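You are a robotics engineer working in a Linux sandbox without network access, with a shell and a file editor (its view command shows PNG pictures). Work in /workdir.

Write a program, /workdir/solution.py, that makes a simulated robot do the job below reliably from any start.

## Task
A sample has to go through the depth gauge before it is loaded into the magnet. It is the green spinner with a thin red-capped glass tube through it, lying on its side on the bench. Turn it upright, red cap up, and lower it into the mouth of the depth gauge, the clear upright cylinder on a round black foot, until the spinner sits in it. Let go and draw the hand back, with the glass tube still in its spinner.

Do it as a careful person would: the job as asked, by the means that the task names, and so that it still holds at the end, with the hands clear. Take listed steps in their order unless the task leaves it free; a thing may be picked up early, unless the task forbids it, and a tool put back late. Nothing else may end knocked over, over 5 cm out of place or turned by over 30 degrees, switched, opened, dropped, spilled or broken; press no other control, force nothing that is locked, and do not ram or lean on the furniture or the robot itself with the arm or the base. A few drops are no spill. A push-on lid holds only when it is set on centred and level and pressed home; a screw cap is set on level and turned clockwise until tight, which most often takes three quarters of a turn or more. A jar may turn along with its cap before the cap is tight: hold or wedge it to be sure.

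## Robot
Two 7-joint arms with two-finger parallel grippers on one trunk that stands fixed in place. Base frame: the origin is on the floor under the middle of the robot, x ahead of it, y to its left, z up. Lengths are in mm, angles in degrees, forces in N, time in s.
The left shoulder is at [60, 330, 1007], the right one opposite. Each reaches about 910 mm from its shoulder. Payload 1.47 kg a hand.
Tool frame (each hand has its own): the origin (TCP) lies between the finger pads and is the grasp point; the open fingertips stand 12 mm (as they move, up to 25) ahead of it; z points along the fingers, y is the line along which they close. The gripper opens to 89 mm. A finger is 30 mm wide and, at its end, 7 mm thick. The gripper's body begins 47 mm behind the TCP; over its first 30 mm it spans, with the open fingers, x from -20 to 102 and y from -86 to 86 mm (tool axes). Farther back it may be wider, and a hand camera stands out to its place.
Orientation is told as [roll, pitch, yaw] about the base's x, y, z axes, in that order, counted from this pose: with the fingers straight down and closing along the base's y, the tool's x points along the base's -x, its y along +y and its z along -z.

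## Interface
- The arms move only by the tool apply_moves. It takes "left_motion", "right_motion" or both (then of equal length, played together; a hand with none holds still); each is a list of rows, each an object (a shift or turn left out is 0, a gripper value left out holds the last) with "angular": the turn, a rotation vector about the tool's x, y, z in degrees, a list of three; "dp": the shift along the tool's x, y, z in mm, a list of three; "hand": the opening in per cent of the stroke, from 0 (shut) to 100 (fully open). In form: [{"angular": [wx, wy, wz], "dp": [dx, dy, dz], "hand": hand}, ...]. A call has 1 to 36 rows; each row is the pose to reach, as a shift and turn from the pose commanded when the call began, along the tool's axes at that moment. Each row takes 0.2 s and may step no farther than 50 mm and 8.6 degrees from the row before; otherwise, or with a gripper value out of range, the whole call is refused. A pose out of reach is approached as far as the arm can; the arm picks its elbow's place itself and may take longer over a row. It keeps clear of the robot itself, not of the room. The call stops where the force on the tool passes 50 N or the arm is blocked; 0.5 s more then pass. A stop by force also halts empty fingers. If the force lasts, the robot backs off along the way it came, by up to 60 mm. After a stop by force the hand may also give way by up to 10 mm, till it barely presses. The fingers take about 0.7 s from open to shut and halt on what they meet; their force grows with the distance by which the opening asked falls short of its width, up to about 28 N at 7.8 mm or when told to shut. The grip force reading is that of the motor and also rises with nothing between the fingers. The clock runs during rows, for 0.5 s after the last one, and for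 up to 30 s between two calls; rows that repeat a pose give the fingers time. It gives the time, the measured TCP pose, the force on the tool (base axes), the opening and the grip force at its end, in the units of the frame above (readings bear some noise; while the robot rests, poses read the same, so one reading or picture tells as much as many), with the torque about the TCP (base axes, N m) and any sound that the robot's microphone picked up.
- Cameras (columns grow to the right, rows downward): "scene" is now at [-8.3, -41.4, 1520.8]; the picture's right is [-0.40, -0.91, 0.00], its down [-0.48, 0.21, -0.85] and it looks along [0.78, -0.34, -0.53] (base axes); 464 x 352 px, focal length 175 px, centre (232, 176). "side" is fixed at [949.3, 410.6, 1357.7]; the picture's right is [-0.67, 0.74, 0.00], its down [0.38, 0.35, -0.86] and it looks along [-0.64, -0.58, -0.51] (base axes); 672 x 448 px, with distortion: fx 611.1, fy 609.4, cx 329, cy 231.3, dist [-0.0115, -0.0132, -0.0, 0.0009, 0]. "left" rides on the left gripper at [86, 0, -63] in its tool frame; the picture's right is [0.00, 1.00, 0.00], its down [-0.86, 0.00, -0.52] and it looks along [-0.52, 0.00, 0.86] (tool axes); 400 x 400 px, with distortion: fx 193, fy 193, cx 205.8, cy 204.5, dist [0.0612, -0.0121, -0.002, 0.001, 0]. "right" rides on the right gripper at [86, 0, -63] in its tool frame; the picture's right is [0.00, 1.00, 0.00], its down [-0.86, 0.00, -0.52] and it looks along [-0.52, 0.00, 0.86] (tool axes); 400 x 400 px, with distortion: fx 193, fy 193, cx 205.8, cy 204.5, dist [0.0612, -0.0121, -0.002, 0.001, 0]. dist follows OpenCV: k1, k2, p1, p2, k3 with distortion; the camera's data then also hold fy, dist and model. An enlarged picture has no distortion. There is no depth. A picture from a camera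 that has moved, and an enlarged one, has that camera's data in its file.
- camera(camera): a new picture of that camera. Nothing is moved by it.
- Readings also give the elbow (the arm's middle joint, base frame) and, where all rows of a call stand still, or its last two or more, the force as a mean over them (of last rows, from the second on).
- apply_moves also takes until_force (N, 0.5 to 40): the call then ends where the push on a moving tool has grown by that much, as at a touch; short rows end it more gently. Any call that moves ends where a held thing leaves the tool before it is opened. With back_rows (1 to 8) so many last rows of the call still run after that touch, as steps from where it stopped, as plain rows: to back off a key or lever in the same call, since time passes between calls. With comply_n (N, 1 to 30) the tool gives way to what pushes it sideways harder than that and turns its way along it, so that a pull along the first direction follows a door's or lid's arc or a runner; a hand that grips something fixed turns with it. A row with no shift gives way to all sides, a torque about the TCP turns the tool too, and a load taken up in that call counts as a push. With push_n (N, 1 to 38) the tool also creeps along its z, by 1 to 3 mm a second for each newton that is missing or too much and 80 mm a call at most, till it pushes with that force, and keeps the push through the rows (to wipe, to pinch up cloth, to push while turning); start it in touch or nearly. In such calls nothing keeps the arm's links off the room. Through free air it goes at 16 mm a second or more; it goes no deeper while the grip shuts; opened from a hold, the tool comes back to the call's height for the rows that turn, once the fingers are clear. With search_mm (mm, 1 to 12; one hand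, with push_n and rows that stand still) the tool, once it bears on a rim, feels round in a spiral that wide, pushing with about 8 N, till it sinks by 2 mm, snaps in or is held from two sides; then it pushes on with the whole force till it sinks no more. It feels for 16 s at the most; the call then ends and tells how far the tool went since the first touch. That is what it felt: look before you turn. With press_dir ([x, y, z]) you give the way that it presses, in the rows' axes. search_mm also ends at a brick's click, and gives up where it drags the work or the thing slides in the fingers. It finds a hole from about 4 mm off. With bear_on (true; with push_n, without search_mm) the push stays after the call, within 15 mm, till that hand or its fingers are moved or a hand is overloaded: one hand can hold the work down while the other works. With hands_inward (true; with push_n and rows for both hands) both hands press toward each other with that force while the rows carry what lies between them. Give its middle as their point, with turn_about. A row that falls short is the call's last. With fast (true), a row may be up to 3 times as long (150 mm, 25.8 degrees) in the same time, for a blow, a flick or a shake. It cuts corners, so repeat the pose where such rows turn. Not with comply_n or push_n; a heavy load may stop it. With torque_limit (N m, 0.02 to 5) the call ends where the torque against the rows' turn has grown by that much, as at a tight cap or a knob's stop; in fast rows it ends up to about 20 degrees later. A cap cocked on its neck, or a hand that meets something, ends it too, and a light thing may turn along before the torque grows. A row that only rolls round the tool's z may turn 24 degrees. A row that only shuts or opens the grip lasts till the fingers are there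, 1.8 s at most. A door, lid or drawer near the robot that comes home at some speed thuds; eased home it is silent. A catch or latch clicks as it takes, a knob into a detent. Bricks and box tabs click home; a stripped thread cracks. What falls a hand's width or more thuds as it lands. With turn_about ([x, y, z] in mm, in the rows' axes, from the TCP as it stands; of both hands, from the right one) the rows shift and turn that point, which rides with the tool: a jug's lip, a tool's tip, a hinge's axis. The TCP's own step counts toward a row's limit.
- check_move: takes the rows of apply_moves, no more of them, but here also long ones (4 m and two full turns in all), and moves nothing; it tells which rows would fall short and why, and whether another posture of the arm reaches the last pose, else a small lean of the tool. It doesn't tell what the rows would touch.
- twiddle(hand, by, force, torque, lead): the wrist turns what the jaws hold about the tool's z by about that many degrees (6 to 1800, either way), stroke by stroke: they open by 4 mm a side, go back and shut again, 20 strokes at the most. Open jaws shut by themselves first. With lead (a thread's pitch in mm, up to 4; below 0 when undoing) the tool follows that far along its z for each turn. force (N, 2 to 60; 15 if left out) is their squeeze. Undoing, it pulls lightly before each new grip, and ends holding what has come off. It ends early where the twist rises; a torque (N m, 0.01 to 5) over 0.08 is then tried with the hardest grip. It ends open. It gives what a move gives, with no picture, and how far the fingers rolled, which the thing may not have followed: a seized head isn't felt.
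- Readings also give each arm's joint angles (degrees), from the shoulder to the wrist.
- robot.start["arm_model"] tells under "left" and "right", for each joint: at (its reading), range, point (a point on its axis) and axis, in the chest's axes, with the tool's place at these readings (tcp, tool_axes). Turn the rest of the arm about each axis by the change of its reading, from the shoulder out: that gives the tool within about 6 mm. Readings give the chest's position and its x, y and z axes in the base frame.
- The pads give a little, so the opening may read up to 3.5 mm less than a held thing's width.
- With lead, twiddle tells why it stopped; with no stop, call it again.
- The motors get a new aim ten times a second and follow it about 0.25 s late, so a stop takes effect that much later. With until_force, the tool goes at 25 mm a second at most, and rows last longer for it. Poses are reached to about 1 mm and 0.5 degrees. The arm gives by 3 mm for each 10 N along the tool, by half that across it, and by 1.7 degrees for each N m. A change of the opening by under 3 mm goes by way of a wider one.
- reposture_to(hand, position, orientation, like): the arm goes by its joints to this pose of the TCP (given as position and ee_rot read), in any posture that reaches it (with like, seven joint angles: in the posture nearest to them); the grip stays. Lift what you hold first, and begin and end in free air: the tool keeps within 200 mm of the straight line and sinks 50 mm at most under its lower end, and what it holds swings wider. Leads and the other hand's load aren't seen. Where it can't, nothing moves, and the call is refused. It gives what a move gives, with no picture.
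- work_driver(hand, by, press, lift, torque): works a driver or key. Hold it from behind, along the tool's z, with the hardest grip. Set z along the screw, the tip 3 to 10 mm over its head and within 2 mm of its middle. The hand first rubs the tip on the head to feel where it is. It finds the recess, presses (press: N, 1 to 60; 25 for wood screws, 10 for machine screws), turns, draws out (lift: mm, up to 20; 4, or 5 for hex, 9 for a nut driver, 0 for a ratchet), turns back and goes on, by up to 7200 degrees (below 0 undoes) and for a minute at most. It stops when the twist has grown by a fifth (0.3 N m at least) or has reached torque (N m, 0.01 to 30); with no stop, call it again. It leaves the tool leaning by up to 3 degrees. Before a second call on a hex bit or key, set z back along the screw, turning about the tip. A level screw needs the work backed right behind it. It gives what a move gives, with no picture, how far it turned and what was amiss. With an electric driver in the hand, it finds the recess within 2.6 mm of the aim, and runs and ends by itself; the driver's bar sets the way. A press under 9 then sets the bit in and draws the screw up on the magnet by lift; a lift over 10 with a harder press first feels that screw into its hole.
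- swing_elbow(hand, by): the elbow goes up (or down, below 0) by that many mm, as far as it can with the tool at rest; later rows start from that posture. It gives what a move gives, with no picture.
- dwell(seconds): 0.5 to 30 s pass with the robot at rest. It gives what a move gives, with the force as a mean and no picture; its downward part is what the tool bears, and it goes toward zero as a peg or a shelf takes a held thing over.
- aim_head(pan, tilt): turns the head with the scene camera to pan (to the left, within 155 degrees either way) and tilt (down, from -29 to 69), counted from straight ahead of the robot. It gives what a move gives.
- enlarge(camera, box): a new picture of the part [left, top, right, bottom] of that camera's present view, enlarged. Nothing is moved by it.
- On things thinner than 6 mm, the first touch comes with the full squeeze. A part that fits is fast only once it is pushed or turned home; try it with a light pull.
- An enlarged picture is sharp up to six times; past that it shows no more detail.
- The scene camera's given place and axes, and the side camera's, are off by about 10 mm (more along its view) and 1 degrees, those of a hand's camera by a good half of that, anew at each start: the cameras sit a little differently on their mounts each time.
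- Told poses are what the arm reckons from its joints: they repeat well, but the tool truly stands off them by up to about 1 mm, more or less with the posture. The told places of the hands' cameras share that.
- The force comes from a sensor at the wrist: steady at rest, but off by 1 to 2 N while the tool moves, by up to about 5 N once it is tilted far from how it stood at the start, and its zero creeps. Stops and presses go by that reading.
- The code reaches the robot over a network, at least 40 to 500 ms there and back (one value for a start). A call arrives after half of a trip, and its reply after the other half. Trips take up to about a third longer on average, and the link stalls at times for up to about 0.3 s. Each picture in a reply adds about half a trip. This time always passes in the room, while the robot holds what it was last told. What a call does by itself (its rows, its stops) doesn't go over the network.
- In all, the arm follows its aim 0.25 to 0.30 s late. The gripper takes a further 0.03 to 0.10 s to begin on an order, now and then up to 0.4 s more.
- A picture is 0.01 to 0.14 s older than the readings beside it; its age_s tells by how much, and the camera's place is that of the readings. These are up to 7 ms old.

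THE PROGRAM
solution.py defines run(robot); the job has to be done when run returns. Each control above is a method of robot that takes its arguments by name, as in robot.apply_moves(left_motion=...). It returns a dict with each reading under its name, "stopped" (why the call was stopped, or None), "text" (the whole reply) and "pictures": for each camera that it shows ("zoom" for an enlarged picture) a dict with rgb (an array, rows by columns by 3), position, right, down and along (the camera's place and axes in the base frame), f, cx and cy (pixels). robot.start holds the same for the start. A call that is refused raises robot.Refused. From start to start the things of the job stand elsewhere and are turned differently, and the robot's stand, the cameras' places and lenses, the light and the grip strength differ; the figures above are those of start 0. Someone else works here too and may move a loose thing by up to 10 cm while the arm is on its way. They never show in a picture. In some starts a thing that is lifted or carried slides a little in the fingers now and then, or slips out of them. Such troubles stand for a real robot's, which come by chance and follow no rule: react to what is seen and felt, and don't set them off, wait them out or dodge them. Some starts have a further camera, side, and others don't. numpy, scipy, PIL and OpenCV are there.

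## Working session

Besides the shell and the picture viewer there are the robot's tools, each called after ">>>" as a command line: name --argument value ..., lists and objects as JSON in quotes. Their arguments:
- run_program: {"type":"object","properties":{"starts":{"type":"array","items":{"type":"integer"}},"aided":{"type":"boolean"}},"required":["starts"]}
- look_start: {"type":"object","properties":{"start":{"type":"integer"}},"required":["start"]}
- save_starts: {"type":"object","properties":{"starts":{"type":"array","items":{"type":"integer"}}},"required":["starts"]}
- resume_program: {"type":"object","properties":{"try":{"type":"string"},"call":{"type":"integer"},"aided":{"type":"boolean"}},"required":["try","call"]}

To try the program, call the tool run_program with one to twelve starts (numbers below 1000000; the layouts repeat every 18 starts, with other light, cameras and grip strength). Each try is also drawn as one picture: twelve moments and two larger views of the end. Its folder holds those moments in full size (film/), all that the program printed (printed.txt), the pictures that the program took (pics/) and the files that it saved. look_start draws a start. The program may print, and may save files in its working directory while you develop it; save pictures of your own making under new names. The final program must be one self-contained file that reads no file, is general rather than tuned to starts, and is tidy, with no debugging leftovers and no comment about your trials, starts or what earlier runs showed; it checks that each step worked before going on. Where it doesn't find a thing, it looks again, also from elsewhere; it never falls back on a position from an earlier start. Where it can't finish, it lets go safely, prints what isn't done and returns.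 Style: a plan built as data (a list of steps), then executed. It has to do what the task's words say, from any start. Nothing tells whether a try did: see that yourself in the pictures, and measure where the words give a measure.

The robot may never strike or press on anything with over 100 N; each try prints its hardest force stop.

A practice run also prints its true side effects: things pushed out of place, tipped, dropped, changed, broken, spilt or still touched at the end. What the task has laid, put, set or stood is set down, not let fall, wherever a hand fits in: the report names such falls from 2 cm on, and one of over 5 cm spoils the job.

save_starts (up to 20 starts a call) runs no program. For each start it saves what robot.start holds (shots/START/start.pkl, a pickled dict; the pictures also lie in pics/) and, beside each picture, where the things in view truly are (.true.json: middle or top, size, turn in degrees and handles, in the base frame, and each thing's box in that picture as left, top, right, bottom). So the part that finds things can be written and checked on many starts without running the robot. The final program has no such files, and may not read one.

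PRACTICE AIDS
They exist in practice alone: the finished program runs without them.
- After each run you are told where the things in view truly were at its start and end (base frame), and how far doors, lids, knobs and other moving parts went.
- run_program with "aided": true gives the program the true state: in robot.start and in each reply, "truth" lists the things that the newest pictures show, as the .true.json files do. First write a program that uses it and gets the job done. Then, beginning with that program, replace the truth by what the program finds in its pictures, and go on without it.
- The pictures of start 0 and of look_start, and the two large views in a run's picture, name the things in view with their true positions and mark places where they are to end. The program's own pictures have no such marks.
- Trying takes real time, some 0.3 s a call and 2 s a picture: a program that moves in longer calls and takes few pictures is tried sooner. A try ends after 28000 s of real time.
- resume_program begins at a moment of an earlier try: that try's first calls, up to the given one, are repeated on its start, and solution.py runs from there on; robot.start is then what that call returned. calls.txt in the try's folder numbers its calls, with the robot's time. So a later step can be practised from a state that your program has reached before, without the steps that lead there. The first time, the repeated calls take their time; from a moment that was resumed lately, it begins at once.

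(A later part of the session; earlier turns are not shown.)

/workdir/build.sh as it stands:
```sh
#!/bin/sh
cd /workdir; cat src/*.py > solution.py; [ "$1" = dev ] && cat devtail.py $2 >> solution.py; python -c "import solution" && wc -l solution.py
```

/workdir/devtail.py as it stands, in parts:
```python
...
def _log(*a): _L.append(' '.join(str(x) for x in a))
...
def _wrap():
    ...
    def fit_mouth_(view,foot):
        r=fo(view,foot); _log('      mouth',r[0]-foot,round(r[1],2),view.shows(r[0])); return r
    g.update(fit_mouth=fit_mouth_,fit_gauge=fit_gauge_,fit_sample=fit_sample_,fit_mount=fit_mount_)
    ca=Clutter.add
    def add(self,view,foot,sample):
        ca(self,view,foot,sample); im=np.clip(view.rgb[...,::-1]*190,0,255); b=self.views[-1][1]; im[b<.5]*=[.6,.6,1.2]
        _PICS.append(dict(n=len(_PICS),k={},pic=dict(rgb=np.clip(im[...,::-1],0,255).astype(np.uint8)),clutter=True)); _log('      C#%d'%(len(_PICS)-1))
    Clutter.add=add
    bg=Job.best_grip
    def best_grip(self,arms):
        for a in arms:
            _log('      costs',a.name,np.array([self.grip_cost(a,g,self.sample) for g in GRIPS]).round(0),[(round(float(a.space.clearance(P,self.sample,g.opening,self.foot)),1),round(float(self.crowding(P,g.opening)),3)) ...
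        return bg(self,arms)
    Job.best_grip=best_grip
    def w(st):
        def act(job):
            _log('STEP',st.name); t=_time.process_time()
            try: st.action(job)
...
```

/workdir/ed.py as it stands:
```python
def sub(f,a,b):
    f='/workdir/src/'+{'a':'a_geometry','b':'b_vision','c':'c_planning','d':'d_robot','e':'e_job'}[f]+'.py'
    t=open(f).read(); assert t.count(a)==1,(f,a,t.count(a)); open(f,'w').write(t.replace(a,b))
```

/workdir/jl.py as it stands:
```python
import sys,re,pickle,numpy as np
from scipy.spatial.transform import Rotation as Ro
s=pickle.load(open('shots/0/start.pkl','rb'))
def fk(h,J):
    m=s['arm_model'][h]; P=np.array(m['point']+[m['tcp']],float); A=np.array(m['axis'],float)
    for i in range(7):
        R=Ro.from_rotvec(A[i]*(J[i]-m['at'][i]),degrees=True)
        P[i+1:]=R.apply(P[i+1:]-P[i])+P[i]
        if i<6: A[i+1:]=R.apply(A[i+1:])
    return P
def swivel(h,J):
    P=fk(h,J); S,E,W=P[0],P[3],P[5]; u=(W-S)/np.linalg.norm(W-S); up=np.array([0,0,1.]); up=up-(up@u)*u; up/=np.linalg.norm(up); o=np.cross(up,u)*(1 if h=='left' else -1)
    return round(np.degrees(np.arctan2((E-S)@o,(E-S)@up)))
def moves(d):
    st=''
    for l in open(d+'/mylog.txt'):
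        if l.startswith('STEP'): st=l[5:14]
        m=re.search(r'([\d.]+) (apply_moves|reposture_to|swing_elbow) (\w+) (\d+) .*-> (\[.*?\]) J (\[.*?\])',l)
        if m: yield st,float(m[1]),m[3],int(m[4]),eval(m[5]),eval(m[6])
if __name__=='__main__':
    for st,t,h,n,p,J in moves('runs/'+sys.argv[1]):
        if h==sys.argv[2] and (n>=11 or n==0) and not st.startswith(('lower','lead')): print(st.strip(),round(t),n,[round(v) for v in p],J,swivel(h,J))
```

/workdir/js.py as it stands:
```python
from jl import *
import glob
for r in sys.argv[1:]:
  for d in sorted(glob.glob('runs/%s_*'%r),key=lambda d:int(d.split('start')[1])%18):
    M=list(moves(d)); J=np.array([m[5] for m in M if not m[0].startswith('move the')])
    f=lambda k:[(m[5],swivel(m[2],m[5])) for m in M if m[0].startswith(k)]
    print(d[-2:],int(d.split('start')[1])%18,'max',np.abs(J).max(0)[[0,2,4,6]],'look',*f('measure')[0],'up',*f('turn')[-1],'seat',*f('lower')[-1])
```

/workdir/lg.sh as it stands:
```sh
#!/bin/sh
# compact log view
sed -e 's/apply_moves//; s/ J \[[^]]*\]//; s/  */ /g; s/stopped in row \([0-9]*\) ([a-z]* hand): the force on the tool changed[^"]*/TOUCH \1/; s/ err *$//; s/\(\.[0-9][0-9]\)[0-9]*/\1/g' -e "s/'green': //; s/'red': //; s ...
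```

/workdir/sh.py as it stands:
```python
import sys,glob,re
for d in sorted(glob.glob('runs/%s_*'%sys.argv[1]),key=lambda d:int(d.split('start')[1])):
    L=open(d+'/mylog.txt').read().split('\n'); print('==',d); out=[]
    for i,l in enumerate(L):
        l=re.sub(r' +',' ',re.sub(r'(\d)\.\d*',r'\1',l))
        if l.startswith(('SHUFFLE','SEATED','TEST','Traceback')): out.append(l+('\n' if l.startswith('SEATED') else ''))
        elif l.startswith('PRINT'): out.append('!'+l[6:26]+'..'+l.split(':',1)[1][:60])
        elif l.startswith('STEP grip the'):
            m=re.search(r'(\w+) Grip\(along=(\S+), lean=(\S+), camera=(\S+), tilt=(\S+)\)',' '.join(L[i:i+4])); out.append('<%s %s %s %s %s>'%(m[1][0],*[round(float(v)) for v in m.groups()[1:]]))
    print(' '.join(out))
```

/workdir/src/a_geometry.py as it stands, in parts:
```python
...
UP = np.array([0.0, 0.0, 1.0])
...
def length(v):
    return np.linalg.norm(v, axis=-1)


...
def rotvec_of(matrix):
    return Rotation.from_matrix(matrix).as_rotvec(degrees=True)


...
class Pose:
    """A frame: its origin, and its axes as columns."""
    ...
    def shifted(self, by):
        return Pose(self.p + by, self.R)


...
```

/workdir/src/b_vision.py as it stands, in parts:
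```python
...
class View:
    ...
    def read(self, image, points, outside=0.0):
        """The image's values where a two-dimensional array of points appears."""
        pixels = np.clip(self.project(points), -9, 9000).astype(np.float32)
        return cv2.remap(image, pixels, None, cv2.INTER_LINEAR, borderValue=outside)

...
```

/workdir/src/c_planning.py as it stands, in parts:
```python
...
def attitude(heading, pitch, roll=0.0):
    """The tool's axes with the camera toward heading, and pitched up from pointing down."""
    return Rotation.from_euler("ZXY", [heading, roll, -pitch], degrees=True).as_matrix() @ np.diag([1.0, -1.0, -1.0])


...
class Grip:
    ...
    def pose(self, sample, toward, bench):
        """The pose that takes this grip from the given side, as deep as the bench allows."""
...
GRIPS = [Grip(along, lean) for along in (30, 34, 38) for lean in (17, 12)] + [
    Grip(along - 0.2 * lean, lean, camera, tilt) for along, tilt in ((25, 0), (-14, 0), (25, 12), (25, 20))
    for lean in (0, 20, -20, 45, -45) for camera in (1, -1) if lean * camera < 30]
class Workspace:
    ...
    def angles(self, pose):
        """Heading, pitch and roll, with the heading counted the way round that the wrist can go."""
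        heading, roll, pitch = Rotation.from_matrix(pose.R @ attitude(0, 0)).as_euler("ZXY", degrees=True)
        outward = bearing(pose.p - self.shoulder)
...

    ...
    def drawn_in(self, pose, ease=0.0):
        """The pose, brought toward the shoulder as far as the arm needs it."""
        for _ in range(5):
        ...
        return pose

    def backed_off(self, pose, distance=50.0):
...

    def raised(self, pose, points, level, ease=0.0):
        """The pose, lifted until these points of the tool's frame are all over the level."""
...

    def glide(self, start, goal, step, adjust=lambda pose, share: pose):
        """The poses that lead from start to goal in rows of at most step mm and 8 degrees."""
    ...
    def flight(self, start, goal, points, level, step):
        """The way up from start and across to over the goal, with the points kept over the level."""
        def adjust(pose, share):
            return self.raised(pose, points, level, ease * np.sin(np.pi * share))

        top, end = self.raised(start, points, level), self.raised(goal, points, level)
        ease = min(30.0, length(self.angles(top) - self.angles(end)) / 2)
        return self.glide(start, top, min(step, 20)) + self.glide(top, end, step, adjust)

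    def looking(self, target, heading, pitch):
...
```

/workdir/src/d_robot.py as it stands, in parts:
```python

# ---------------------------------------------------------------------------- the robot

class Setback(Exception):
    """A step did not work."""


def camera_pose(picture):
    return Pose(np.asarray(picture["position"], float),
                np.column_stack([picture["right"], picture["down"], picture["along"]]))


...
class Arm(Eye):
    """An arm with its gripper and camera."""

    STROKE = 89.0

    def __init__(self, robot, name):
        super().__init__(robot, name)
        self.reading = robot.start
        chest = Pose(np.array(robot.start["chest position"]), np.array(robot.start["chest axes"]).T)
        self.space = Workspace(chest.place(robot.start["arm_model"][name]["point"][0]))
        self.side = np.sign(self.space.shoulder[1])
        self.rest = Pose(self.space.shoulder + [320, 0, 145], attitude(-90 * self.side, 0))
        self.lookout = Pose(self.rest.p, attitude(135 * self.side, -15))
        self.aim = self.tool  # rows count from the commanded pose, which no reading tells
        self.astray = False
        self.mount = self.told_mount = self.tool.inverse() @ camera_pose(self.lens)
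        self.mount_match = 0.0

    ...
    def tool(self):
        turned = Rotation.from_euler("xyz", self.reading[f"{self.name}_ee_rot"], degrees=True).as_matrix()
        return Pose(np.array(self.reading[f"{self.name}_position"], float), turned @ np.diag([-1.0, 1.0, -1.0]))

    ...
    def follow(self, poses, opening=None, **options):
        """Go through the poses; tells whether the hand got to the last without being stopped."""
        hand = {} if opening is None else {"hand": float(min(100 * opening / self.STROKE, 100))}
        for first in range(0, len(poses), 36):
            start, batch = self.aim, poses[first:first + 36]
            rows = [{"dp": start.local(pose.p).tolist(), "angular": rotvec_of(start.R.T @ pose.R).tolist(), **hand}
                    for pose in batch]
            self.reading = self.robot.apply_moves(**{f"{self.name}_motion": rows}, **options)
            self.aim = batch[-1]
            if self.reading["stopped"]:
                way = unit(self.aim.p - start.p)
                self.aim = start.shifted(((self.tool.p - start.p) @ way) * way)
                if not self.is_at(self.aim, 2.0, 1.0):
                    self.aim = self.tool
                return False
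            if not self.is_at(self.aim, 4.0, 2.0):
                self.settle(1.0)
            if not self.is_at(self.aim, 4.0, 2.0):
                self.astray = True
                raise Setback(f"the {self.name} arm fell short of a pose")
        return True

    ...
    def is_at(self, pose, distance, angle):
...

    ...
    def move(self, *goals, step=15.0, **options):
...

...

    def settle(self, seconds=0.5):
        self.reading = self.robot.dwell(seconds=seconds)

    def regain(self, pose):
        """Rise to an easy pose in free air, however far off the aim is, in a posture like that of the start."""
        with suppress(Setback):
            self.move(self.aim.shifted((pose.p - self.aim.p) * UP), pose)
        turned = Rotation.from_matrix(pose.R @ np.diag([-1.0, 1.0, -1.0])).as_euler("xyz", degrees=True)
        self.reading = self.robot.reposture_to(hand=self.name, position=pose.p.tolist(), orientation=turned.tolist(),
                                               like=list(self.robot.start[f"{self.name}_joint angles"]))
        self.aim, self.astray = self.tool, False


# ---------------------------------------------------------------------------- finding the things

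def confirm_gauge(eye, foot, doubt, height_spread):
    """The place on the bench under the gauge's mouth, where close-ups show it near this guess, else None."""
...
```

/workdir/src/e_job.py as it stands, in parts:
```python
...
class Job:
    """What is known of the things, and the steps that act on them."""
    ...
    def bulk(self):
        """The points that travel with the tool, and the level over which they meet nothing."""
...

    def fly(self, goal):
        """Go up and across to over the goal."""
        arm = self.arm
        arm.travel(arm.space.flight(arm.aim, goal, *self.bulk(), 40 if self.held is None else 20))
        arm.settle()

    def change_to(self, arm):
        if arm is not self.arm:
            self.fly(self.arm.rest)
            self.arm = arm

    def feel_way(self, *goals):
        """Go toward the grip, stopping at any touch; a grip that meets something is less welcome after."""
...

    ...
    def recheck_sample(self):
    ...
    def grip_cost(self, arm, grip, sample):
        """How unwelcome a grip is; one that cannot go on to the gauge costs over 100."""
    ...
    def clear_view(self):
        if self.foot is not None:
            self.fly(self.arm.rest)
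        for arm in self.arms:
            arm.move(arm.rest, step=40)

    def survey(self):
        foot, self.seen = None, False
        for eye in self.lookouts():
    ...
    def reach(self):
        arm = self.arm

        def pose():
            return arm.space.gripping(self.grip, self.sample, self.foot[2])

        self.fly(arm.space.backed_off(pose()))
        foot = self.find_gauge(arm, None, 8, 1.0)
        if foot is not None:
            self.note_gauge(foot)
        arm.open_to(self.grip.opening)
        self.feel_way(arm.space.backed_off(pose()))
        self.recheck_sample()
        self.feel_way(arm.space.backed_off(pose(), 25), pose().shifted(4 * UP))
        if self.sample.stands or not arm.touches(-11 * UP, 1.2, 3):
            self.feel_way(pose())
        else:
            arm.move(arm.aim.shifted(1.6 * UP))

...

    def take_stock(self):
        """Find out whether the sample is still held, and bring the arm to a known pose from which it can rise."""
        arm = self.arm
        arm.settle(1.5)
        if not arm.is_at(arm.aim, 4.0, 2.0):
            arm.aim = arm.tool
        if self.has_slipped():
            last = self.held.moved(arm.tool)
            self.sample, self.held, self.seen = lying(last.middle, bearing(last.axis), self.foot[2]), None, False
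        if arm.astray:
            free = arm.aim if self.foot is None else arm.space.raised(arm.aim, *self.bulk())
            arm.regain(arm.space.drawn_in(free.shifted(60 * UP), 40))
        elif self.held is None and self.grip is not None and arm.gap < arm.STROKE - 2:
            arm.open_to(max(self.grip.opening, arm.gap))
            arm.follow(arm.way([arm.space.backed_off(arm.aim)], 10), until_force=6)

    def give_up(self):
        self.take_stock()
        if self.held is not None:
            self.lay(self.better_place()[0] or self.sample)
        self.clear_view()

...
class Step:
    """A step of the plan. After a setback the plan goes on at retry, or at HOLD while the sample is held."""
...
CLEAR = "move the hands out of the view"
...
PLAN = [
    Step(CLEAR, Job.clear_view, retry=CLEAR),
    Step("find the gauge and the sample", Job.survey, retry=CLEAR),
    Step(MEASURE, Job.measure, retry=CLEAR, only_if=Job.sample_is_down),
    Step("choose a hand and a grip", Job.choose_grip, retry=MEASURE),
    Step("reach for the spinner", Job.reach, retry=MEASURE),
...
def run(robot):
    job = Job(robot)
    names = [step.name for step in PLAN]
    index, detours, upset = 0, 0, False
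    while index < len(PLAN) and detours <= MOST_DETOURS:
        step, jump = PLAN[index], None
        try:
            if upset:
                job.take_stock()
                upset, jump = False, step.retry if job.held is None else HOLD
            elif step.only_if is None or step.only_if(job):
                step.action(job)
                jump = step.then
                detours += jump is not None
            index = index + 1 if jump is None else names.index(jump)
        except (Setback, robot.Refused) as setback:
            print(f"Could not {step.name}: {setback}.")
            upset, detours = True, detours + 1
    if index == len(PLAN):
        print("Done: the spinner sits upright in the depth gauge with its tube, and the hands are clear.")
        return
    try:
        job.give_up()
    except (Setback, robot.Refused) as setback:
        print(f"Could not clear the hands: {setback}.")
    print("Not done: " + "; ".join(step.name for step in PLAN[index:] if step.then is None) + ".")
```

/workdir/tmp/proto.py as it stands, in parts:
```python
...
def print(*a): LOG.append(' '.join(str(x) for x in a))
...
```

View /workdir/runs/010_start47/film.png

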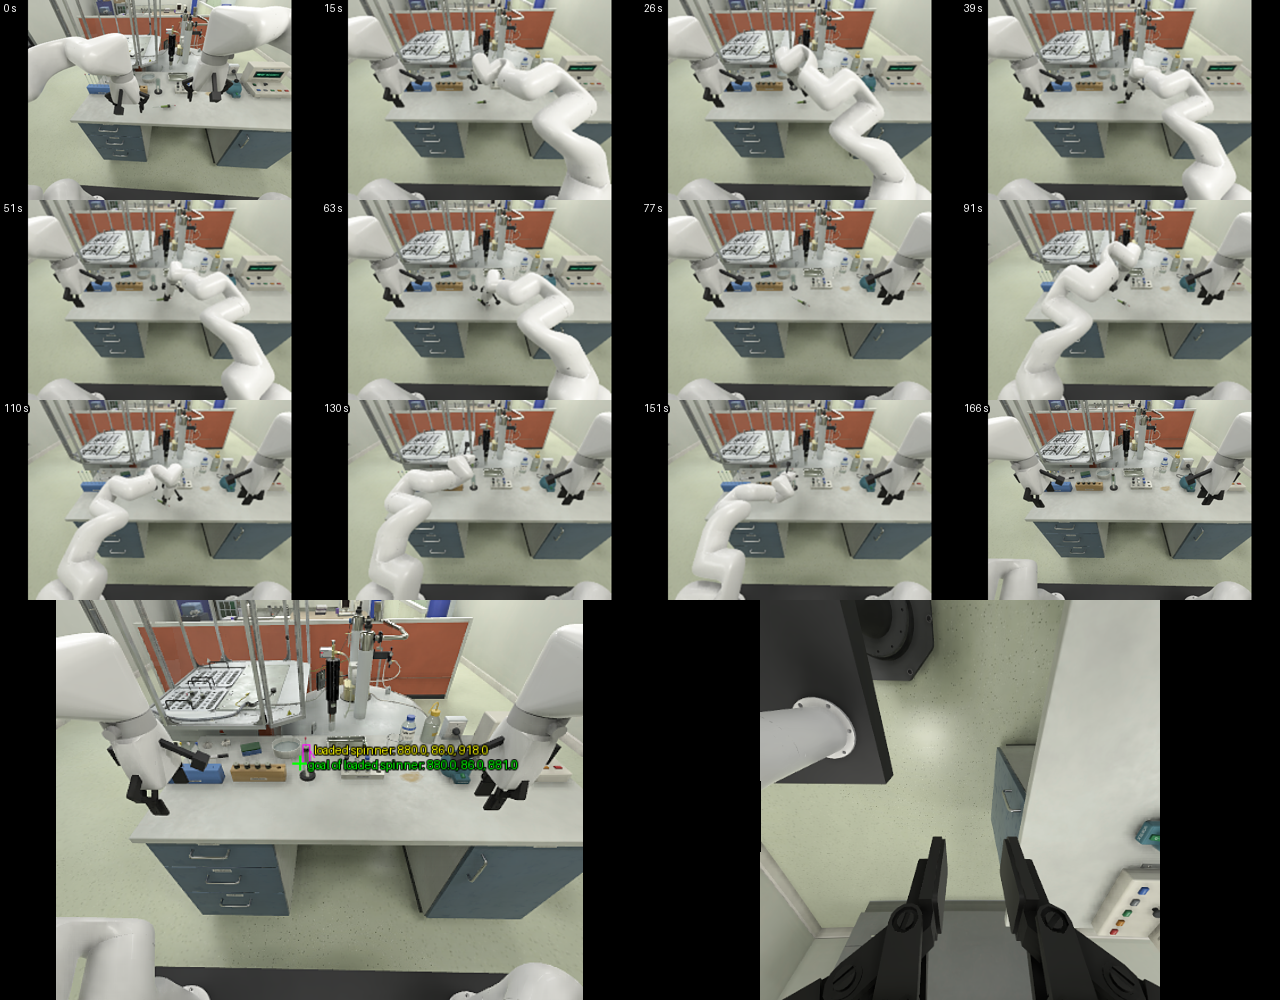

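```bash
cd /workdir && python - <<'E'
from ed import sub
import re
sub('d','''    """A step did not work."""

''','''    """A step did not work."""


class Shortfall(Setback):
    """An arm could not take a pose from the posture that it was in."""

''')
sub('d','''    STROKE = 89.0
''','''    STROKE = 89.0
    EASY_JOINTS = [41, -33, -27, 112, -14, 98, -74]  # at rest, with the elbow up and a little outward
''')
sub('d','''        self.astray = False
''','')
sub('d','''            if not self.is_at(self.aim, 4.0, 2.0):
                self.astray = True
                raise Setback(f"the {self.name} arm fell short of a pose")
''','''                if not self.is_at(batch[-1], 4.0 + 0.02 * length(batch[-1].p - start.p), 2.0):
                    raise Shortfall(f"the {self.name} arm fell short of a pose")
''')
t=open('src/d_robot.py').read()
a=t.index('    def settle('); b=t.index('\n\n# ---------------------------------------------------------------------------- finding')
t=t[:a]+'''    def settle(self, seconds=0.5):
        self.reading = self.robot.dwell(seconds=seconds)
        if not self.is_at(self.aim, 2.0, 0.8):
            self.aim = self.tool

    def unwind(self):
        """Take the easy posture at rest; on long ways the joints drift toward their limits."""
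        drift = np.abs(np.subtract(self.reading[f"{self.name}_joint angles"], self.EASY_JOINTS)).max()
        if drift > 20 or not self.is_at(self.rest, 20, 3):
            turned = Rotation.from_matrix(self.rest.R @ FINGERS_DOWN).as_euler("xyz", degrees=True)
            self.robot.reposture_to(hand=self.name, position=self.rest.p.tolist(), orientation=turned.tolist(),
                                    like=self.EASY_JOINTS)
            self.aim = self.rest
            self.settle()
'''+t[b:]
t=t.replace('turned @ np.diag([-1.0, 1.0, -1.0])','turned @ FINGERS_DOWN').replace('''the robot

class Setback''','''the robot

FINGERS_DOWN = np.diag([-1.0, 1.0, -1.0])  # the tool's axes from which the readings count


class Setback''')
open('src/d_robot.py','w').write(t)
sub('c','''        ease = min(30.0, length(self.angles(top) - self.angles(end)) / 2)
        return self.glide(start, top, min(step, 20)) + self.glide(top, end, step, adjust)
''','''        first, last = self.angles(top), self.angles(end)
        stops = [top, end]
        if abs(last[1] - first[1]) > 30:  # the heading changes only while the hand points down, or the wrist flips
            heading = (last if last[1] > first[1] else first)[0]
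            halfway = Pose((top.p + end.p) / 2, attitude(heading, *(first + last)[1:] / 2))
            stops.insert(1, self.raised(halfway, points, level, 20))
        return self.glide(start, top, min(step, 20)) + [pose for a, b in zip(stops, stops[1:]) for pose in leg(a, b)]
''')
sub('c','''        def adjust(pose, share):
            return self.raised(pose, points, level, ease * np.sin(np.pi * share))
''','''        def leg(a, b):
            ease = min(30.0, length(self.angles(a) - self.angles(b)) / 2)
            return self.glide(a, b, step, lambda pose, share: self.raised(pose, points, level, ease * np.sin(np.pi * share)))
''')
sub('e','''    def change_to(self, arm):
        if arm is not self.arm:
            self.fly(self.arm.rest)
''','''    def park(self):
        with suppress(Shortfall):
            if self.foot is not None:
                self.fly(self.arm.rest)
        self.arm.unwind()

    def change_to(self, arm):
        if arm is not self.arm:
            self.park()
''')
sub('e','''        if self.foot is not None:
            self.fly(self.arm.rest)
        for arm in self.arms:
            arm.move(arm.rest, step=40)
''','''        if self.foot is not None:
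            self.park()
        for arm in self.arms:
            with suppress(Shortfall):
                arm.move(arm.rest, step=40)
            arm.unwind()
''')
sub('e','''        self.feel_way(arm.space.backed_off(pose()))
        self.recheck_sample()''','''        self.feel_way(arm.space.backed_off(pose()))
        arm.settle()
        self.recheck_sample()''')
sub('e','''    def take_stock(self):
        """Find out whether the sample is still held, and bring the arm to a known pose from which it can rise."""
        arm = self.arm
        arm.settle(1.5)
        if not arm.is_at(arm.aim, 4.0, 2.0):
            arm.aim = arm.tool
''','''    def take_stock(self, setback):
        """Find out whether the sample is still held, and bring the arm to where it can go on."""
        arm = self.arm
        arm.settle(1.5)
''')
sub('e','''        if arm.astray:
            free = arm.aim if self.foot is None else arm.space.raised(arm.aim, *self.bulk())
            arm.regain(arm.space.drawn_in(free.shifted(60 * UP), 40))
        elif self.held is None''','''        if self.held is None''')
sub('e','''until_force=6)

    def give_up(self):
        self.take_stock()
''','''until_force=6)
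        if isinstance(setback, Shortfall):
            self.park()

    def give_up(self, setback):
        self.take_stock(setback)
''')
sub('e','''    index, detours, upset = 0, 0, False
''','''    index, detours, setback = 0, 0, None
''')
sub('e','''            if upset:
                job.take_stock()
                upset, jump = False, step.retry''','''            if setback is not None:
                job.take_stock(setback)
                setback, jump = None, step.retry''')
sub('e','''        except (Setback, robot.Refused) as setback:
            print(f"Could not {step.name}: {setback}.")
            upset, detours = True, detours + 1
''','''        except (Setback, robot.Refused) as error:
            print(f"Could not {step.name}: {error}.")
            setback, detours = error, detours + 1
''')
sub('e','''        job.give_up()
    except (Setback, robot.Refused) as setback:
        print(f"Could not clear the hands: {setback}.")
''','''        job.give_up(setback)
    except (Setback, robot.Refused) as error:
        print(f"Could not clear the hands: {error}.")
''')
t=open('devtail.py').read()
t=t.replace("    bg=Job.best_grip\n","""    se=Arm.settle
    def settle(self,seconds=0.5):
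        a=self.aim; se(self,seconds); _log('      sync %.1f %.2f'%(length(a.p-self.tool.p),length(rotvec_of(a.R.T@self.tool.R))))
    Arm.settle=settle
    bg=Job.best_grip
""").replace("np.array([self.grip_cost(a,g,self.sample) for g in GRIPS]).round(0)","{i:round(c) for i,g in enumerate(GRIPS) for c in [self.grip_cost(a,g,self.sample)] if c<1e9}")
open('devtail.py','w').write(t)
E
sed -i 's/\^ mouth"/^ mouth\\|^ sync"/' lg.sh
cat > tmp/drops.py <<'E'

# forced slips at random moments after the lift
_rng=None; _st=dict(n=0,armed=True,count=None); CYCLES=4
_fo=Arm.follow
def _follow(self,poses,opening=None,**o):
    if _st['count'] is not None and opening is None:
        if _st['count']<len(poses):
            k=_st['count']; _st['count']=None
            if k and not _fo(self,poses[:k],**o): return False
            if self.gap>20:
                _log('TEST drop',self.tool.p,'pitch',self.space.angles(self.tool)[1])
                _fo(self,[self.aim]*2,30); self.settle(1); _fo(self,[self.aim]*2,15); self.settle(); self.reading['stopped']='forced slip'
                return False
            poses=poses[k:]
        else: _st['count']-=len(poses)
    return _fo(self,poses,opening,**o)
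Arm.follow=_follow
def _arm(self):
    global _rng
    if _rng is None: _rng=np.random.default_rng(int(abs(self.foot[0]*1e4))%100000)
    _st['count']=int(_rng.integers(*RANGE)); _st['n']+=1
    _log('TEST at',_T.get('loaded spinner'),_T.get('goal'),'\nSEATED-')
RANGE=(12,75)
i=[s.action for s in PLAN].index(Job.turn_upright)
PLAN.insert(i,Step('arm',_arm,CLEAR,lambda j:_st['n']<CYCLES))
MOST_DETOURS=12
import builtins
builtins.print=lambda *a,**k:None
E
./build.sh dev tmp/drops.py
```

```text
1446 solution.py
```

>>> run_program --starts '[1,2,4,6,15,16,17,19]' --aided true

```text
start 1: the program ran to its end; ended at 300 s after 225 calls; force stops 0; side effects: none; picture: runs/013_start1/film.png
truly, at the start (base frame, mm): loaded spinner middle [643.0, 15.0, 811.0], turned -11.0 degrees; depth gauge top [830.0, 99.0, 881.0], turned -90.0 degrees; tube cap middle [650.0, -56.0, 817.0], turned -11.0 degrees; mounted red-capped tube middle [641.0, 30.0, 810.0], turned -11.0 degrees
truly, at the end (base frame, mm): loaded spinner middle [831.0, 98.0, 918.0], turned 10.0 degrees; depth gauge top [830.0, 99.0, 881.0], turned -90.0 degrees

start 2: the program ran to its end; ended at 247 s after 153 calls; force stops 0; side effects: none; picture: runs/013_start2/film.png
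truly, at the start (base frame, mm): loaded spinner middle [693.0, 15.0, 811.0], turned -11.0 degrees; depth gauge top [880.0, -5.0, 881.0], turned -90.0 degrees
truly, at the end (base frame, mm): loaded spinner middle [879.0, -4.0, 918.0], turned 33.0 degrees; depth gauge top [880.0, -5.0, 881.0], turned -90.0 degrees

start 4: the program ran to its end; ended at 488 s after 381 calls; force stops 0; side effects: none; picture: runs/013_start4/film.png
truly, at the start (base frame, mm): loaded spinner middle [693.0, 15.0, 811.0], turned -11.0 degrees; depth gauge top [828.0, 40.0, 881.0], turned -90.0 degrees
truly, at the end (base frame, mm): loaded spinner middle [829.0, 40.0, 918.0], turned 42.0 degrees; depth gauge top [828.0, 40.0, 881.0], turned -90.0 degrees

start 6: the program ran to its end; ended at 134 s after 106 calls; force stops 0; side effects: none; picture: runs/013_start6/film.png
truly, at the start (base frame, mm): loaded spinner middle [693.0, 65.0, 811.0], turned -11.0 degrees; depth gauge top [812.0, 90.0, 881.0], turned -90.0 degrees
truly, at the end (base frame, mm): loaded spinner middle [812.0, 90.0, 918.0], turned 11.0 degrees; depth gauge top [812.0, 90.0, 881.0], turned -90.0 degrees

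start 15: the program ran to its end; ended at 1373 s after 1517 calls; force stops 0; side effects: sample on the floor; sample tube on the floor; sample tube/cap on the floor; picture: runs/013_start15/film.png
truly, at the start (base frame, mm): loaded spinner middle [693.0, 15.0, 811.0], turned -11.0 degrees; depth gauge top [793.0, 40.0, 881.0], turned -90.0 degrees
truly, at the end (base frame, mm): loaded spinner middle [361.0, -269.0, 12.0], turned 165.0 degrees; depth gauge top [793.0, 40.0, 881.0], turned -90.0 degrees

start 16: the program ran to its end; ended at 234 s after 161 calls; force stops 0; side effects: none; picture: runs/013_start16/film.png
truly, at the start (base frame, mm): loaded spinner middle [643.0, 15.0, 811.0], turned -11.0 degrees; depth gauge top [785.0, 40.0, 881.0], turned -90.0 degrees; tube cap middle [650.0, -56.0, 817.0], turned -11.0 degrees; mounted red-capped tube middle [641.0, 30.0, 810.0], turned -11.0 degrees
truly, at the end (base frame, mm): loaded spinner middle [785.0, 40.0, 918.0], turned 45.0 degrees; depth gauge top [785.0, 40.0, 881.0], turned -90.0 degrees; tube cap middle [760.0, 466.0, 982.0], turned -90.0 degrees; tube cap middle [760.0, 498.0, 982.0], turned -90.0 degrees

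start 17: the program ran to its end; ended at 84 s after 64 calls; force stops 0; side effects: none; picture: runs/013_start17/film.png
truly, at the start (base frame, mm): loaded spinner middle [643.0, -35.0, 811.0], turned -11.0 degrees; depth gauge top [830.0, 73.0, 881.0], turned -90.0 degrees; tube cap middle [650.0, -106.0, 817.0], turned -11.0 degrees; mounted red-capped tube middle [641.0, -20.0, 810.0], turned -11.0 degrees
truly, at the end (base frame, mm): loaded spinner middle [830.0, 73.0, 918.0], turned 42.0 degrees; depth gauge top [830.0, 73.0, 881.0], turned -90.0 degrees

start 19: the program ran to its end; ended at 163 s after 101 calls; force stops 0; side effects: none; picture: runs/013_start19/film.png
truly, at the start (base frame, mm): loaded spinner middle [643.0, 15.0, 811.0], turned -11.0 degrees; depth gauge top [830.0, 99.0, 881.0], turned -90.0 degrees; tube cap middle [650.0, -56.0, 817.0], turned -11.0 degrees; mounted red-capped tube middle [641.0, 30.0, 810.0], turned -11.0 degrees
truly, at the end (base frame, mm): loaded spinner middle [830.0, 99.0, 918.0], turned 44.0 degrees; depth gauge top [830.0, 99.0, 881.0], turned -90.0 degrees
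```

```bash
cd /workdir; python sh.py 013 | cut -c1-900
```

```text
== runs/013_start1
<r 30 17 1 0> TEST at [643 15 841] [830 99 881]  SEATED-
 TEST drop [ 817 91 1083] pitch 73 !Could not lead the t.. the sample has slipped out of the fingers. <r 34 17 1 0> TEST at [831 99 948] [830 99 881]  SEATED-
 TEST drop [784 73 971] pitch 72 !Could not let go: th.. the right hand was stopped (forced slip). <r 34 17 1 0> TEST at [830 100 948] [830 99 881]  SEATED-
 TEST drop [818 92 997] pitch 73 !Could not lower the .. the sample has slipped out of the fingers. <r 34 17 1 0> TEST at [830 99 947] [830 99 881]  SEATED-
 !Done: the spinner si.. the spinner sits upright in the depth gauge with its tube, 
== runs/013_start2
<r 30 17 1 0> TEST at [692 15 841] [880 -5 881]  SEATED-
 TEST drop [866 -9 983] pitch 73 !Could not lower the .. the sample has slipped out of the fingers. <r 34 17 1 0> TEST at [879 -3 948] [880 -5 881]  SEATED-
 TEST drop [ 867 -9 1028] pitch 73 !Could not lead the t.. the sample has slipped out of the fingers. !Could not choose a h.. no hand can get at the sample. !Could not choose a h.. no hand can get at the sample. !Could not choose a h.. no hand can get at the sample. !Could not choose a h.. no hand can get at the sample. !Could not choose a h.. no hand can get at the sample. !Could not choose a h.. no hand can get at the sample. !Could not choose a h.. no hand can get at the sample. !Could not choose a h.. no hand can get at the sample. !Could not choose a h.. no hand can get at the sample. !Could not choose a h.. no hand can get at the sample. !Could not choose a h.. no hand can get at the sample. !Not done: choose a h.. choose a hand and a grip; reach for the spinner; grip the s
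== runs/013_start4
<r 30 17 1 0> TEST at [693 15 841] [828 40 881]  SEATED-
 TEST drop [ 814 33 1010] pitch 70 !Could not lower the .. the sample has slipped out of the fingers. !Could not reach for .. the sample has moved. <r 30 17 1 0> TEST at [828 41 948] [828 40 881]  SEATED-
 TEST drop [ 815 35 1064] pitch 73 !Could not lead the t.. the sample has slipped out of the fingers. !Could not reach for .. the sample is not seen where it was. !Could not reach for .. the sample has moved. <r 30 17 1 0> TEST at [827 40 948] [828 40 881]  SEATED-
 TEST drop [815 34 987] pitch 73 !Could not lower the .. the sample has slipped out of the fingers. !Could not reach for .. the sample has moved. <r 30 17 1 0> TEST at [827 40 948] [828 40 881]  SEATED-
 TEST drop [ 815 34 1027] pitch 73 !Could not lead the t.. the sample has slipped out of the fingers. <r 34 17 1 0> !Done: the spinner si.. the spinner sits upright in the depth gauge with its tube, 
== runs/013_start6
<r 34 17 1 0> TEST at [690 63 840] [812 90 881]  SEATED-
 TEST drop [ 800 82 1090] pitch 70 !Could not lead the t.. the right hand was stopped (forced slip). <r 34 12 1 0> TEST at [813 90 948] [812 90 881]  SEATED-
 TEST drop [800 82 967] pitch 78 !Done: the spinner si.. the spinner sits upright in the depth gauge with its tube, 
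== runs/013_start15
<r 30 17 1 0> TEST at [692 15 841] [793 40 881]  SEATED-
 TEST drop [ 649 -41 1024] pitch 10 !Could not turn the s.. the right hand was stopped (forced slip). !Could not measure th.. the right hand's camera does not show both things. !Could not measure th.. the right hand's camera does not show both things. !Could not measure th.. the right hand's camera does not show both things. !Could not measure th.. the right hand's camera does not show both things. !Could not measure th.. the right hand's camera does not show both things. !Could not measure th.. the right hand's camera does not show both things. !Could not measure th.. the right hand's camera does not show both things. !Could not measure th.. the right hand's camera does not show both things. !Could not measure th.. the right hand's camera does not show both things. !Could not measure th.. the right hand's camera does not show both things. !Could not measure th.. the right hand's camera 
== runs/013_start16
<r 30 17 1 0> TEST at [643 15 841] [785 40 881]  SEATED-
 TEST drop [772 32 975] pitch 73 !Could not lower the .. the sample has slipped out of the fingers. <r 30 17 1 0> TEST at [785 40 948] [785 40 881]  SEATED-
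 TEST drop [ 773 33 1015] pitch 73 !Could not lead the t.. the sample has slipped out of the fingers. !Could not reach for .. the sample has moved. <r 30 17 1 0> TEST at [785 40 948] [785 40 881]  SEATED-
 TEST drop [773 33 964] pitch 73 !Done: the spinner si.. the spinner sits upright in the depth gauge with its tube, 
== runs/013_start17
<r 30 17 1 0> TEST at [643 -35 841] [830 73 881]  SEATED-
 TEST drop [817 65 974] pitch 69 !Done: the spinner si.. the spinner sits upright in the depth gauge with its tube, 
== runs/013_start19
<r 30 17 1 0> TEST at [643 15 841] [830 99 881]  SEATED-
 TEST drop [816 92 989] pitch 73 !Could not lower the .. the sample has slipped out of the fingers. !Could not choose a h.. no hand can get at the sample. !Could not choose a h.. no hand can get at the sample. !Could not choose a h.. no hand can get at the sample. !Could not choose a h.. no hand can get at the sample. !Could not choose a h.. no hand can get at the sample. !Could not choose a h.. no hand can get at the sample. !Could not choose a h.. no hand can get at the sample. !Could not choose a h.. no hand can get at the sample. !Could not choose a h.. no hand can get at the sample. !Could not choose a h.. no hand can get at the sample. !Could not choose a h.. no hand can get at the sample. !Could not choose a h.. no hand can get at the sample. !Not done: choose a h.. choose a hand and a grip; reach for the spinner; grip the s
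```

```bash
cd /workdir && ./lg.sh 013_start15 | grep -B3 -A8 "TEST drop" | cut -c1-200; for s in 2 19 4; do echo; ./lg.sh 013_start$s | awk '/^STEP/{p=/measure|reach/} p&&/S#/' | grep -v " 81[0-3]\.[0-9 ]*\] \[" | cut -c1-200 | head -14; done; cat runs/013_*/mylog.txt | grep sync | awk '{print $2,$3}' | python -c "
import sys,numpy as np; a=np.loadtxt(sys.stdin); print(len(a),np.percentile(a,[50,90,97,99,100],axis=0))"
```

```text
SEATED-
STEP turn the sample upright over the gauge
 54.0 right 15 [ -19.32 48.92 -164.62] -> [649.6, -41.7, 1024.8] F [0.0, -0.5, -0.5] gap 24.4 [] [627. -31. 993.]
TEST drop [ 649.6 -41.7 1024.8] pitch 10.70
 56.1 right 2 [0. 0. 0.] 33.70 -> [649.7, -41.0, 1025.0] F [-0.2, -0.4, -0.1] gap 29.6 ['heard: thud, thud, thud'] [496. -84. 623.]
 57.8 dwell right 0 {'seconds': 1} -> [649.7, -41.1, 1024.9] F [-0.1, -0.4, -0.3] gap 29.6 ['heard: thud, thud'] [ 361. -269. 12.]
 59.1 right 2 [0. 0. 0.] 16.85 -> [649.7, -41.1, 1024.9] F [-0.4, -0.4, -0.3] gap 15.5 [] [ 361. -269. 12.]
 60.3 dwell right 0 {'seconds': 0.5} -> [649.7, -41.1, 1024.9] F [-0.2, -0.2, -0.2] gap 15.5 [] [ 361. -269. 12.]
PRINT Could not turn the sample upright over the gauge: the right hand was stopped (forced slip).
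 62.5 dwell right 0 {'seconds': 1.5} -> [649.7, -41.1, 1024.9] F [0.1, 0.1, 0.0] gap 15.5 [] [ 361. -269. 12.]
 63.8 right 2 [0. 0. 0.] 38.20 -> [649.7, -41.1, 1024.9] F [0.0, 0.2, 0.0] gap 33.7 [] [ 361. -269. 12.]
 66.5 right 6 {uf6} [ -0. 0. -50.] -> [641.1, -37.1, 1073.0] F [-0.4, 0.1, -0.4] gap 33.7 [] [ 361. -269. 12.]

 S#11 [692.82 15.34 810.42] -> [693.3 16. 808.19] [ 0.11 -0.99 0.06] 0.6 {0.91, 0.98, 1.0} err [ 0.3 1. -2.81]
 S#22 [880.27 -4.58 811.47] -> [893.07 -3.86 815. ] [0.8 0.6 0.07] 0.0 {0.04, 0.0, 0.02} err [ 14.07 0.14 -103. ]
 S#23 [880.14 -4.54 917.88] -> [878.22 -3.83 921.61] [-0. -0. 1.] -1.1 {0.96, 1.0, 0.98} err [-0.78 0.17 3.61]
 S#27 [878.22 -3.83 921.61] -> [883.49 -1.8 910.96] [-0.05 -0.02 1. ] -1.1 {0.95} err [ 4.49 2.2 -7.04]
 S#28 [880.8 -4.84 917.62] -> [883.71 -1.86 911.15] [-0.04 -0.02 1. ] -1.1 {0.92} err [ 4.71 2.14 -6.85]
 S#29 [880.8 -4.84 934.25] -> [882.21 -2.63 925.86] [-0.01 -0.01 1. ] -1.1 {0.37} err [3.21 1.37 7.86]
 S#30 [880.8 -4.84 950.88] -> [880.8 -4.84 950.88] [0. 0. 1.] -1.1 err [ 1.8 -0.84 32.88]
 S#34 [878.22 -3.83 921.61] -> [878.22 -3.83 921.61] [-0. -0. 1.] -1.1 err [-0.78 0.17 3.61]
 S#35 [881.12 -4.38 917.41] -> [881.12 -4.38 917.41] [0. 0. 1.] -1.1 err [ 2.12 -0.38 -0.59]
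 S#36 [881.12 -4.38 934.04] -> [881.12 -4.38 934.04] [0. 0. 1.] -1.1 err [ 2.12 -0.38 16.04]
 S#37 [881.12 -4.38 950.68] -> [881.12 -4.38 950.68] [0. 0. 1.] -1.1 err [ 2.12 -0.38 32.68]
 S#38 [881.12 -4.38 967.31] -> [881.12 -4.38 967.31] [0. 0. 1.] -1.1 err [ 2.12 -0.38 49.31]
 S#42 [878.22 -3.83 921.61] -> [877.68 -3.72 914.34] [-0.11 -0.02 0.99] -1.1 {0.92, 1.0} err [-1.32 0.28 -3.66]
 S#43 [877.68 -3.72 914.34] -> [876.29 -3.93 915.73] [-0.12 -0.03 0.99] -1.1 {0.9, 1.0} err [-2.71 0.07 -2.27]

 S#8 [660.6 6.37 798.32] -> [651.85 16.06 808.55] [ 0.13 -0.98 0.12] 0.2 {0.25, 0.0, 0.46} err [ 8.85 1.06 -2.45]
 S#9 [651.85 16.06 808.55] -> [641.7 15.48 809.25] [ 0.1 -0.99 0.07] 0.3 {0.96, 0.7, 0.94} err [-1.3 0.48 -1.75]
 S#10 [641.7 15.48 809.25] -> [641.62 15.5 808.98] [ 0.1 -0.99 0.06] 0.6 {1.0, 0.78, 0.96} err [-1.38 0.5 -2.02]
 S#14 [641.62 15.5 808.98] -> [642.26 15.72 808.06] [ 0.1 -0.99 0.06] 0.7 {0.96, 0.96, 1.0} err [-0.74 0.72 -2.94]
 S#17 [642.26 15.72 808.06] -> [641.67 16.03 809.82] [ 0.1 -0.99 0.09] 0.4 {0.98, 1.0, 1.0} err [-1.33 1.03 -1.18]
 S#26 [829.77 99.72 917.19] -> [828.81 99.84 919.71] [-0. -0. 1.] -0.5 {0.88, 1.0, 0.96} err [-1.19 0.84 1.71]
 S#30 [828.81 99.84 919.71] -> [828.57 99. 917.88] [ 0.01 -0.03 1. ] -0.5 {1.0} err [-1.43 0. -0.12]
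 S#31 [829.36 99.47 917.42] -> [828.61 100.25 917.1 ] [-0. 0. 1.] -0.5 {1.0} err [-1.39 1.25 -0.9 ]
 S#32 [829.36 99.47 934.05] -> [829.36 99.47 934.05] [0. 0. 1.] -0.5 err [-0.64 0.47 16.05]
 S#33 [829.36 99.47 950.68] -> [829.36 99.47 950.68] [0. 0. 1.] -0.5 err [-0.64 0.47 32.68]
 S#37 [828.81 99.84 919.71] -> [827.95 99.59 916.19] [-0.02 0.02 1. ] -0.5 {1.0} err [-2.05 0.59 -1.81]
 S#38 [830.39 100.65 916.28] -> [830.08 100.21 914.59] [-0. -0.01 1. ] -0.5 {1.0} err [ 0.08 1.21 -3.41]
 S#39 [830.39 100.65 932.92] -> [827.29 98.6 917.23] [-0. 0.01 1. ] -0.5 {1.0} err [-2.71 -0.4 -0.77]
 S#40 [830.39 100.65 949.55] -> [830.39 100.65 949.55] [0. 0. 1.] -0.5 err [ 0.39 1.65 31.55]

 S#16 [698.52 28.6 809.61] -> [692.77 15.1 809.84] [ 0.1 -0.99 0.06] 0.6 {0.96, 0.72, 0.94} err [-0.23 0.1 -1.16]
 S#17 [692.77 15.1 809.84] -> [692.82 15.12 809.88] [ 0.1 -0.99 0.06] 0.6 {1.0, 0.8, 0.94} err [-0.18 0.12 -1.12]
 S#22 [692.82 15.12 809.88] -> [692.72 15.53 809.33] [ 0.1 -0.99 0.07] 0.4 {0.87, 0.98, 1.0} err [-0.28 0.53 -1.67]
 S#43 [827.85 39.9 810.93] -> [831.65 42.57 809.08] [ 0.93 -0.35 0.07] 0.0 {0.04, 0.0, 0.15} err [ 3.65 2.57 -108.92]
 S#44 [827.81 40.09 917.9 ] -> [827.23 40.35 920.34] [-0. -0. 1.] -1.0 {1.0, 1.0, 1.0} err [-0.77 0.35 2.34]
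 S#48 [827.23 40.35 920.34] -> [833.71 43.57 908.47] [-0.06 -0.03 1. ] -1.0 {1.0} err [ 5.71 3.57 -9.53]
 S#49 [828.62 40.2 917.74] -> [833.68 43.54 908.62] [-0.06 -0.03 1. ] -1.0 {1.0} err [ 5.68 3.54 -9.38]
 S#50 [828.62 40.2 934.37] -> [832.35 42.77 921.01] [-0.01 -0.01 1. ] -1.0 {0.56} err [4.35 2.77 3.01]
 S#51 [828.62 40.2 951.01] -> [831.1 41.84 933.51] [-0. -0.02 1. ] -1.0 {0.51} err [ 3.1 1.84 15.51]
 S#52 [828.62 40.2 967.64] -> [828.62 40.2 967.64] [0. 0. 1.] -1.0 err [ 0.62 0.2 49.64]
 S#56 [827.23 40.35 920.34] -> [827.13 39.62 918.37] [-0.01 0.01 1. ] -1.0 {1.0} err [-0.87 -0.38 0.37]
 S#57 [828.72 40.33 917.32] -> [828.37 40.69 916.98] [-0.01 0.01 1. ] -1.0 {1.0} err [ 0.37 0.69 -1.02]
 S#58 [828.72 40.33 933.95] -> [826.87 39.58 924.87] [0. 0.01 1. ] -1.0 err [-1.13 -0.42 6.87]
 S#59 [828.72 40.33 950.58] -> [828.72 40.33 950.58] [0. 0. 1.] -1.0 err [ 0.72 0.33 32.58]
404 [[0.6  0.22]
 [1.   0.32]
 [1.3  0.4 ]
 [1.4  0.43]
 [1.7  0.53]]
```

```bash
cd /workdir && sed -i "s/,'seat',\*f('lower')\[-1\]/,'seat',*(f('lower') or [''])[-1]/" js.py; python js.py 013 | tr -d ','; cat view.py
```

```text
t1 1 max [ 55  34  38 148] look [29 27 9 89 -38 41 60] 4 up [30 52 0 60 5 -5 -4] 0 seat [28 63 3 62 3 -19 -5] 3
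19 1 max [ 46  26  36 148] look [30 30 8 84 -36 42 58] 4 up [26 52 1 60 -24 -6 22] 1 seat [37 48 -16 83 -16 -25 25] -12
t2 2 max [ 58  61  31 136] look [39 30 -10 85 -21 37 46] -5 up [26 53 -4 58 27 -4 -23] -3 seat [24 48 -4 83 -4 -24 6] -3
t4 4 max [ 69  82 166 145] look [38 30 -4 83 -27 41 52] -2 up [50 51 -34 61 99 7 -74] -26 seat [51 61 -40 60 145 10 -111] -34
t6 6 max [ 95 138  37 148] look [33 29 8 84 -37 45 61] 4 up [31 49 -8 70 -12 -17 17] -6 seat [34 61 -12 70 -6 -29 15] -11
15 15 max [ 48  26  31 149] look [40 29 -6 82 -25 42 50] -3 up [33 34 -5 54 -6 85 55] -3 seat
16 16 max [ 93 138  42 115] look [26 23 12 96 -42 38 64] 5 up [34 38 -17 84 -32 -18 39] -11 seat [44 52 -30 87 -17 -33 37] -23
17 17 max [ 43  16  34 112] look [32 21 4 94 -34 41 58] 2 up [27 48 -3 67 -19 -9 20] -2 seat [29 57 -7 68 -17 -15 20] -6
"""view.py run_dir cols scale n n n ... : pictures with the fitted outline"""
import sys,pickle,cv2,numpy as np
from dev import mod,toolof
m=mod('abcde')
def overlay(e,k=2,extra=True):
    pic=e['pic']; im=cv2.resize(pic['rgb'][...,::-1],None,fx=k,fy=k,interpolation=cv2.INTER_CUBIC)
    if 'kind' in e and extra:
        cam=m.Pose(*e['cam']); c=e['k']['camera']; v=m.View(pic,cam,*((toolof(m,e['s'],c),e['s'][c+'_finger_gap']) if c!='scene' else ()))
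        if e['kind']=='G':
            L=m.Lathe(cam.p,e['out'],m.UP); ol=m.gauge_outline(e['out'],cam.p)
            for r in(19,9.5): a=L.rim('x',r,131,1); ol.append((*a[:3],np.ones(48,bool)))
        else: ol=m.sample_outline(m.Sample(*e['out']),cam.p)
        for c,P,N,seen in ol:
            for u in v.project(P[seen&v.shows(P)]): cv2.circle(im,tuple(np.round((u+.5)*k-.5).astype(int).tolist()),1 if k>1 else 0,(0,0,255),-1)
    cv2.putText(im,str(e['n']),(3,14),0,0.5,(0,255,255),1); return im
def sheet(ims,cols,out='tmp/m1.png'):
    H=max(i.shape[0] for i in ims);W=max(i.shape[1] for i in ims); M=np.zeros((H*((len(ims)+cols-1)//cols),W*cols,3),np.uint8)
    for k,i in enumerate(ims): r,c=divmod(k,cols); M[r*H:r*H+i.shape[0],c*W:c*W+i.shape[1]]=i
    cv2.imwrite(out,M)
if __name__=='__main__':
    L=pickle.load(open(sys.argv[1]+'/log.pkl','rb')); ns=[int(a) for a in sys.argv[4:]] or range(len(L))
    sheet([overlay(L[n],float(sys.argv[3])) for n in ns],int(sys.argv[2]))
```

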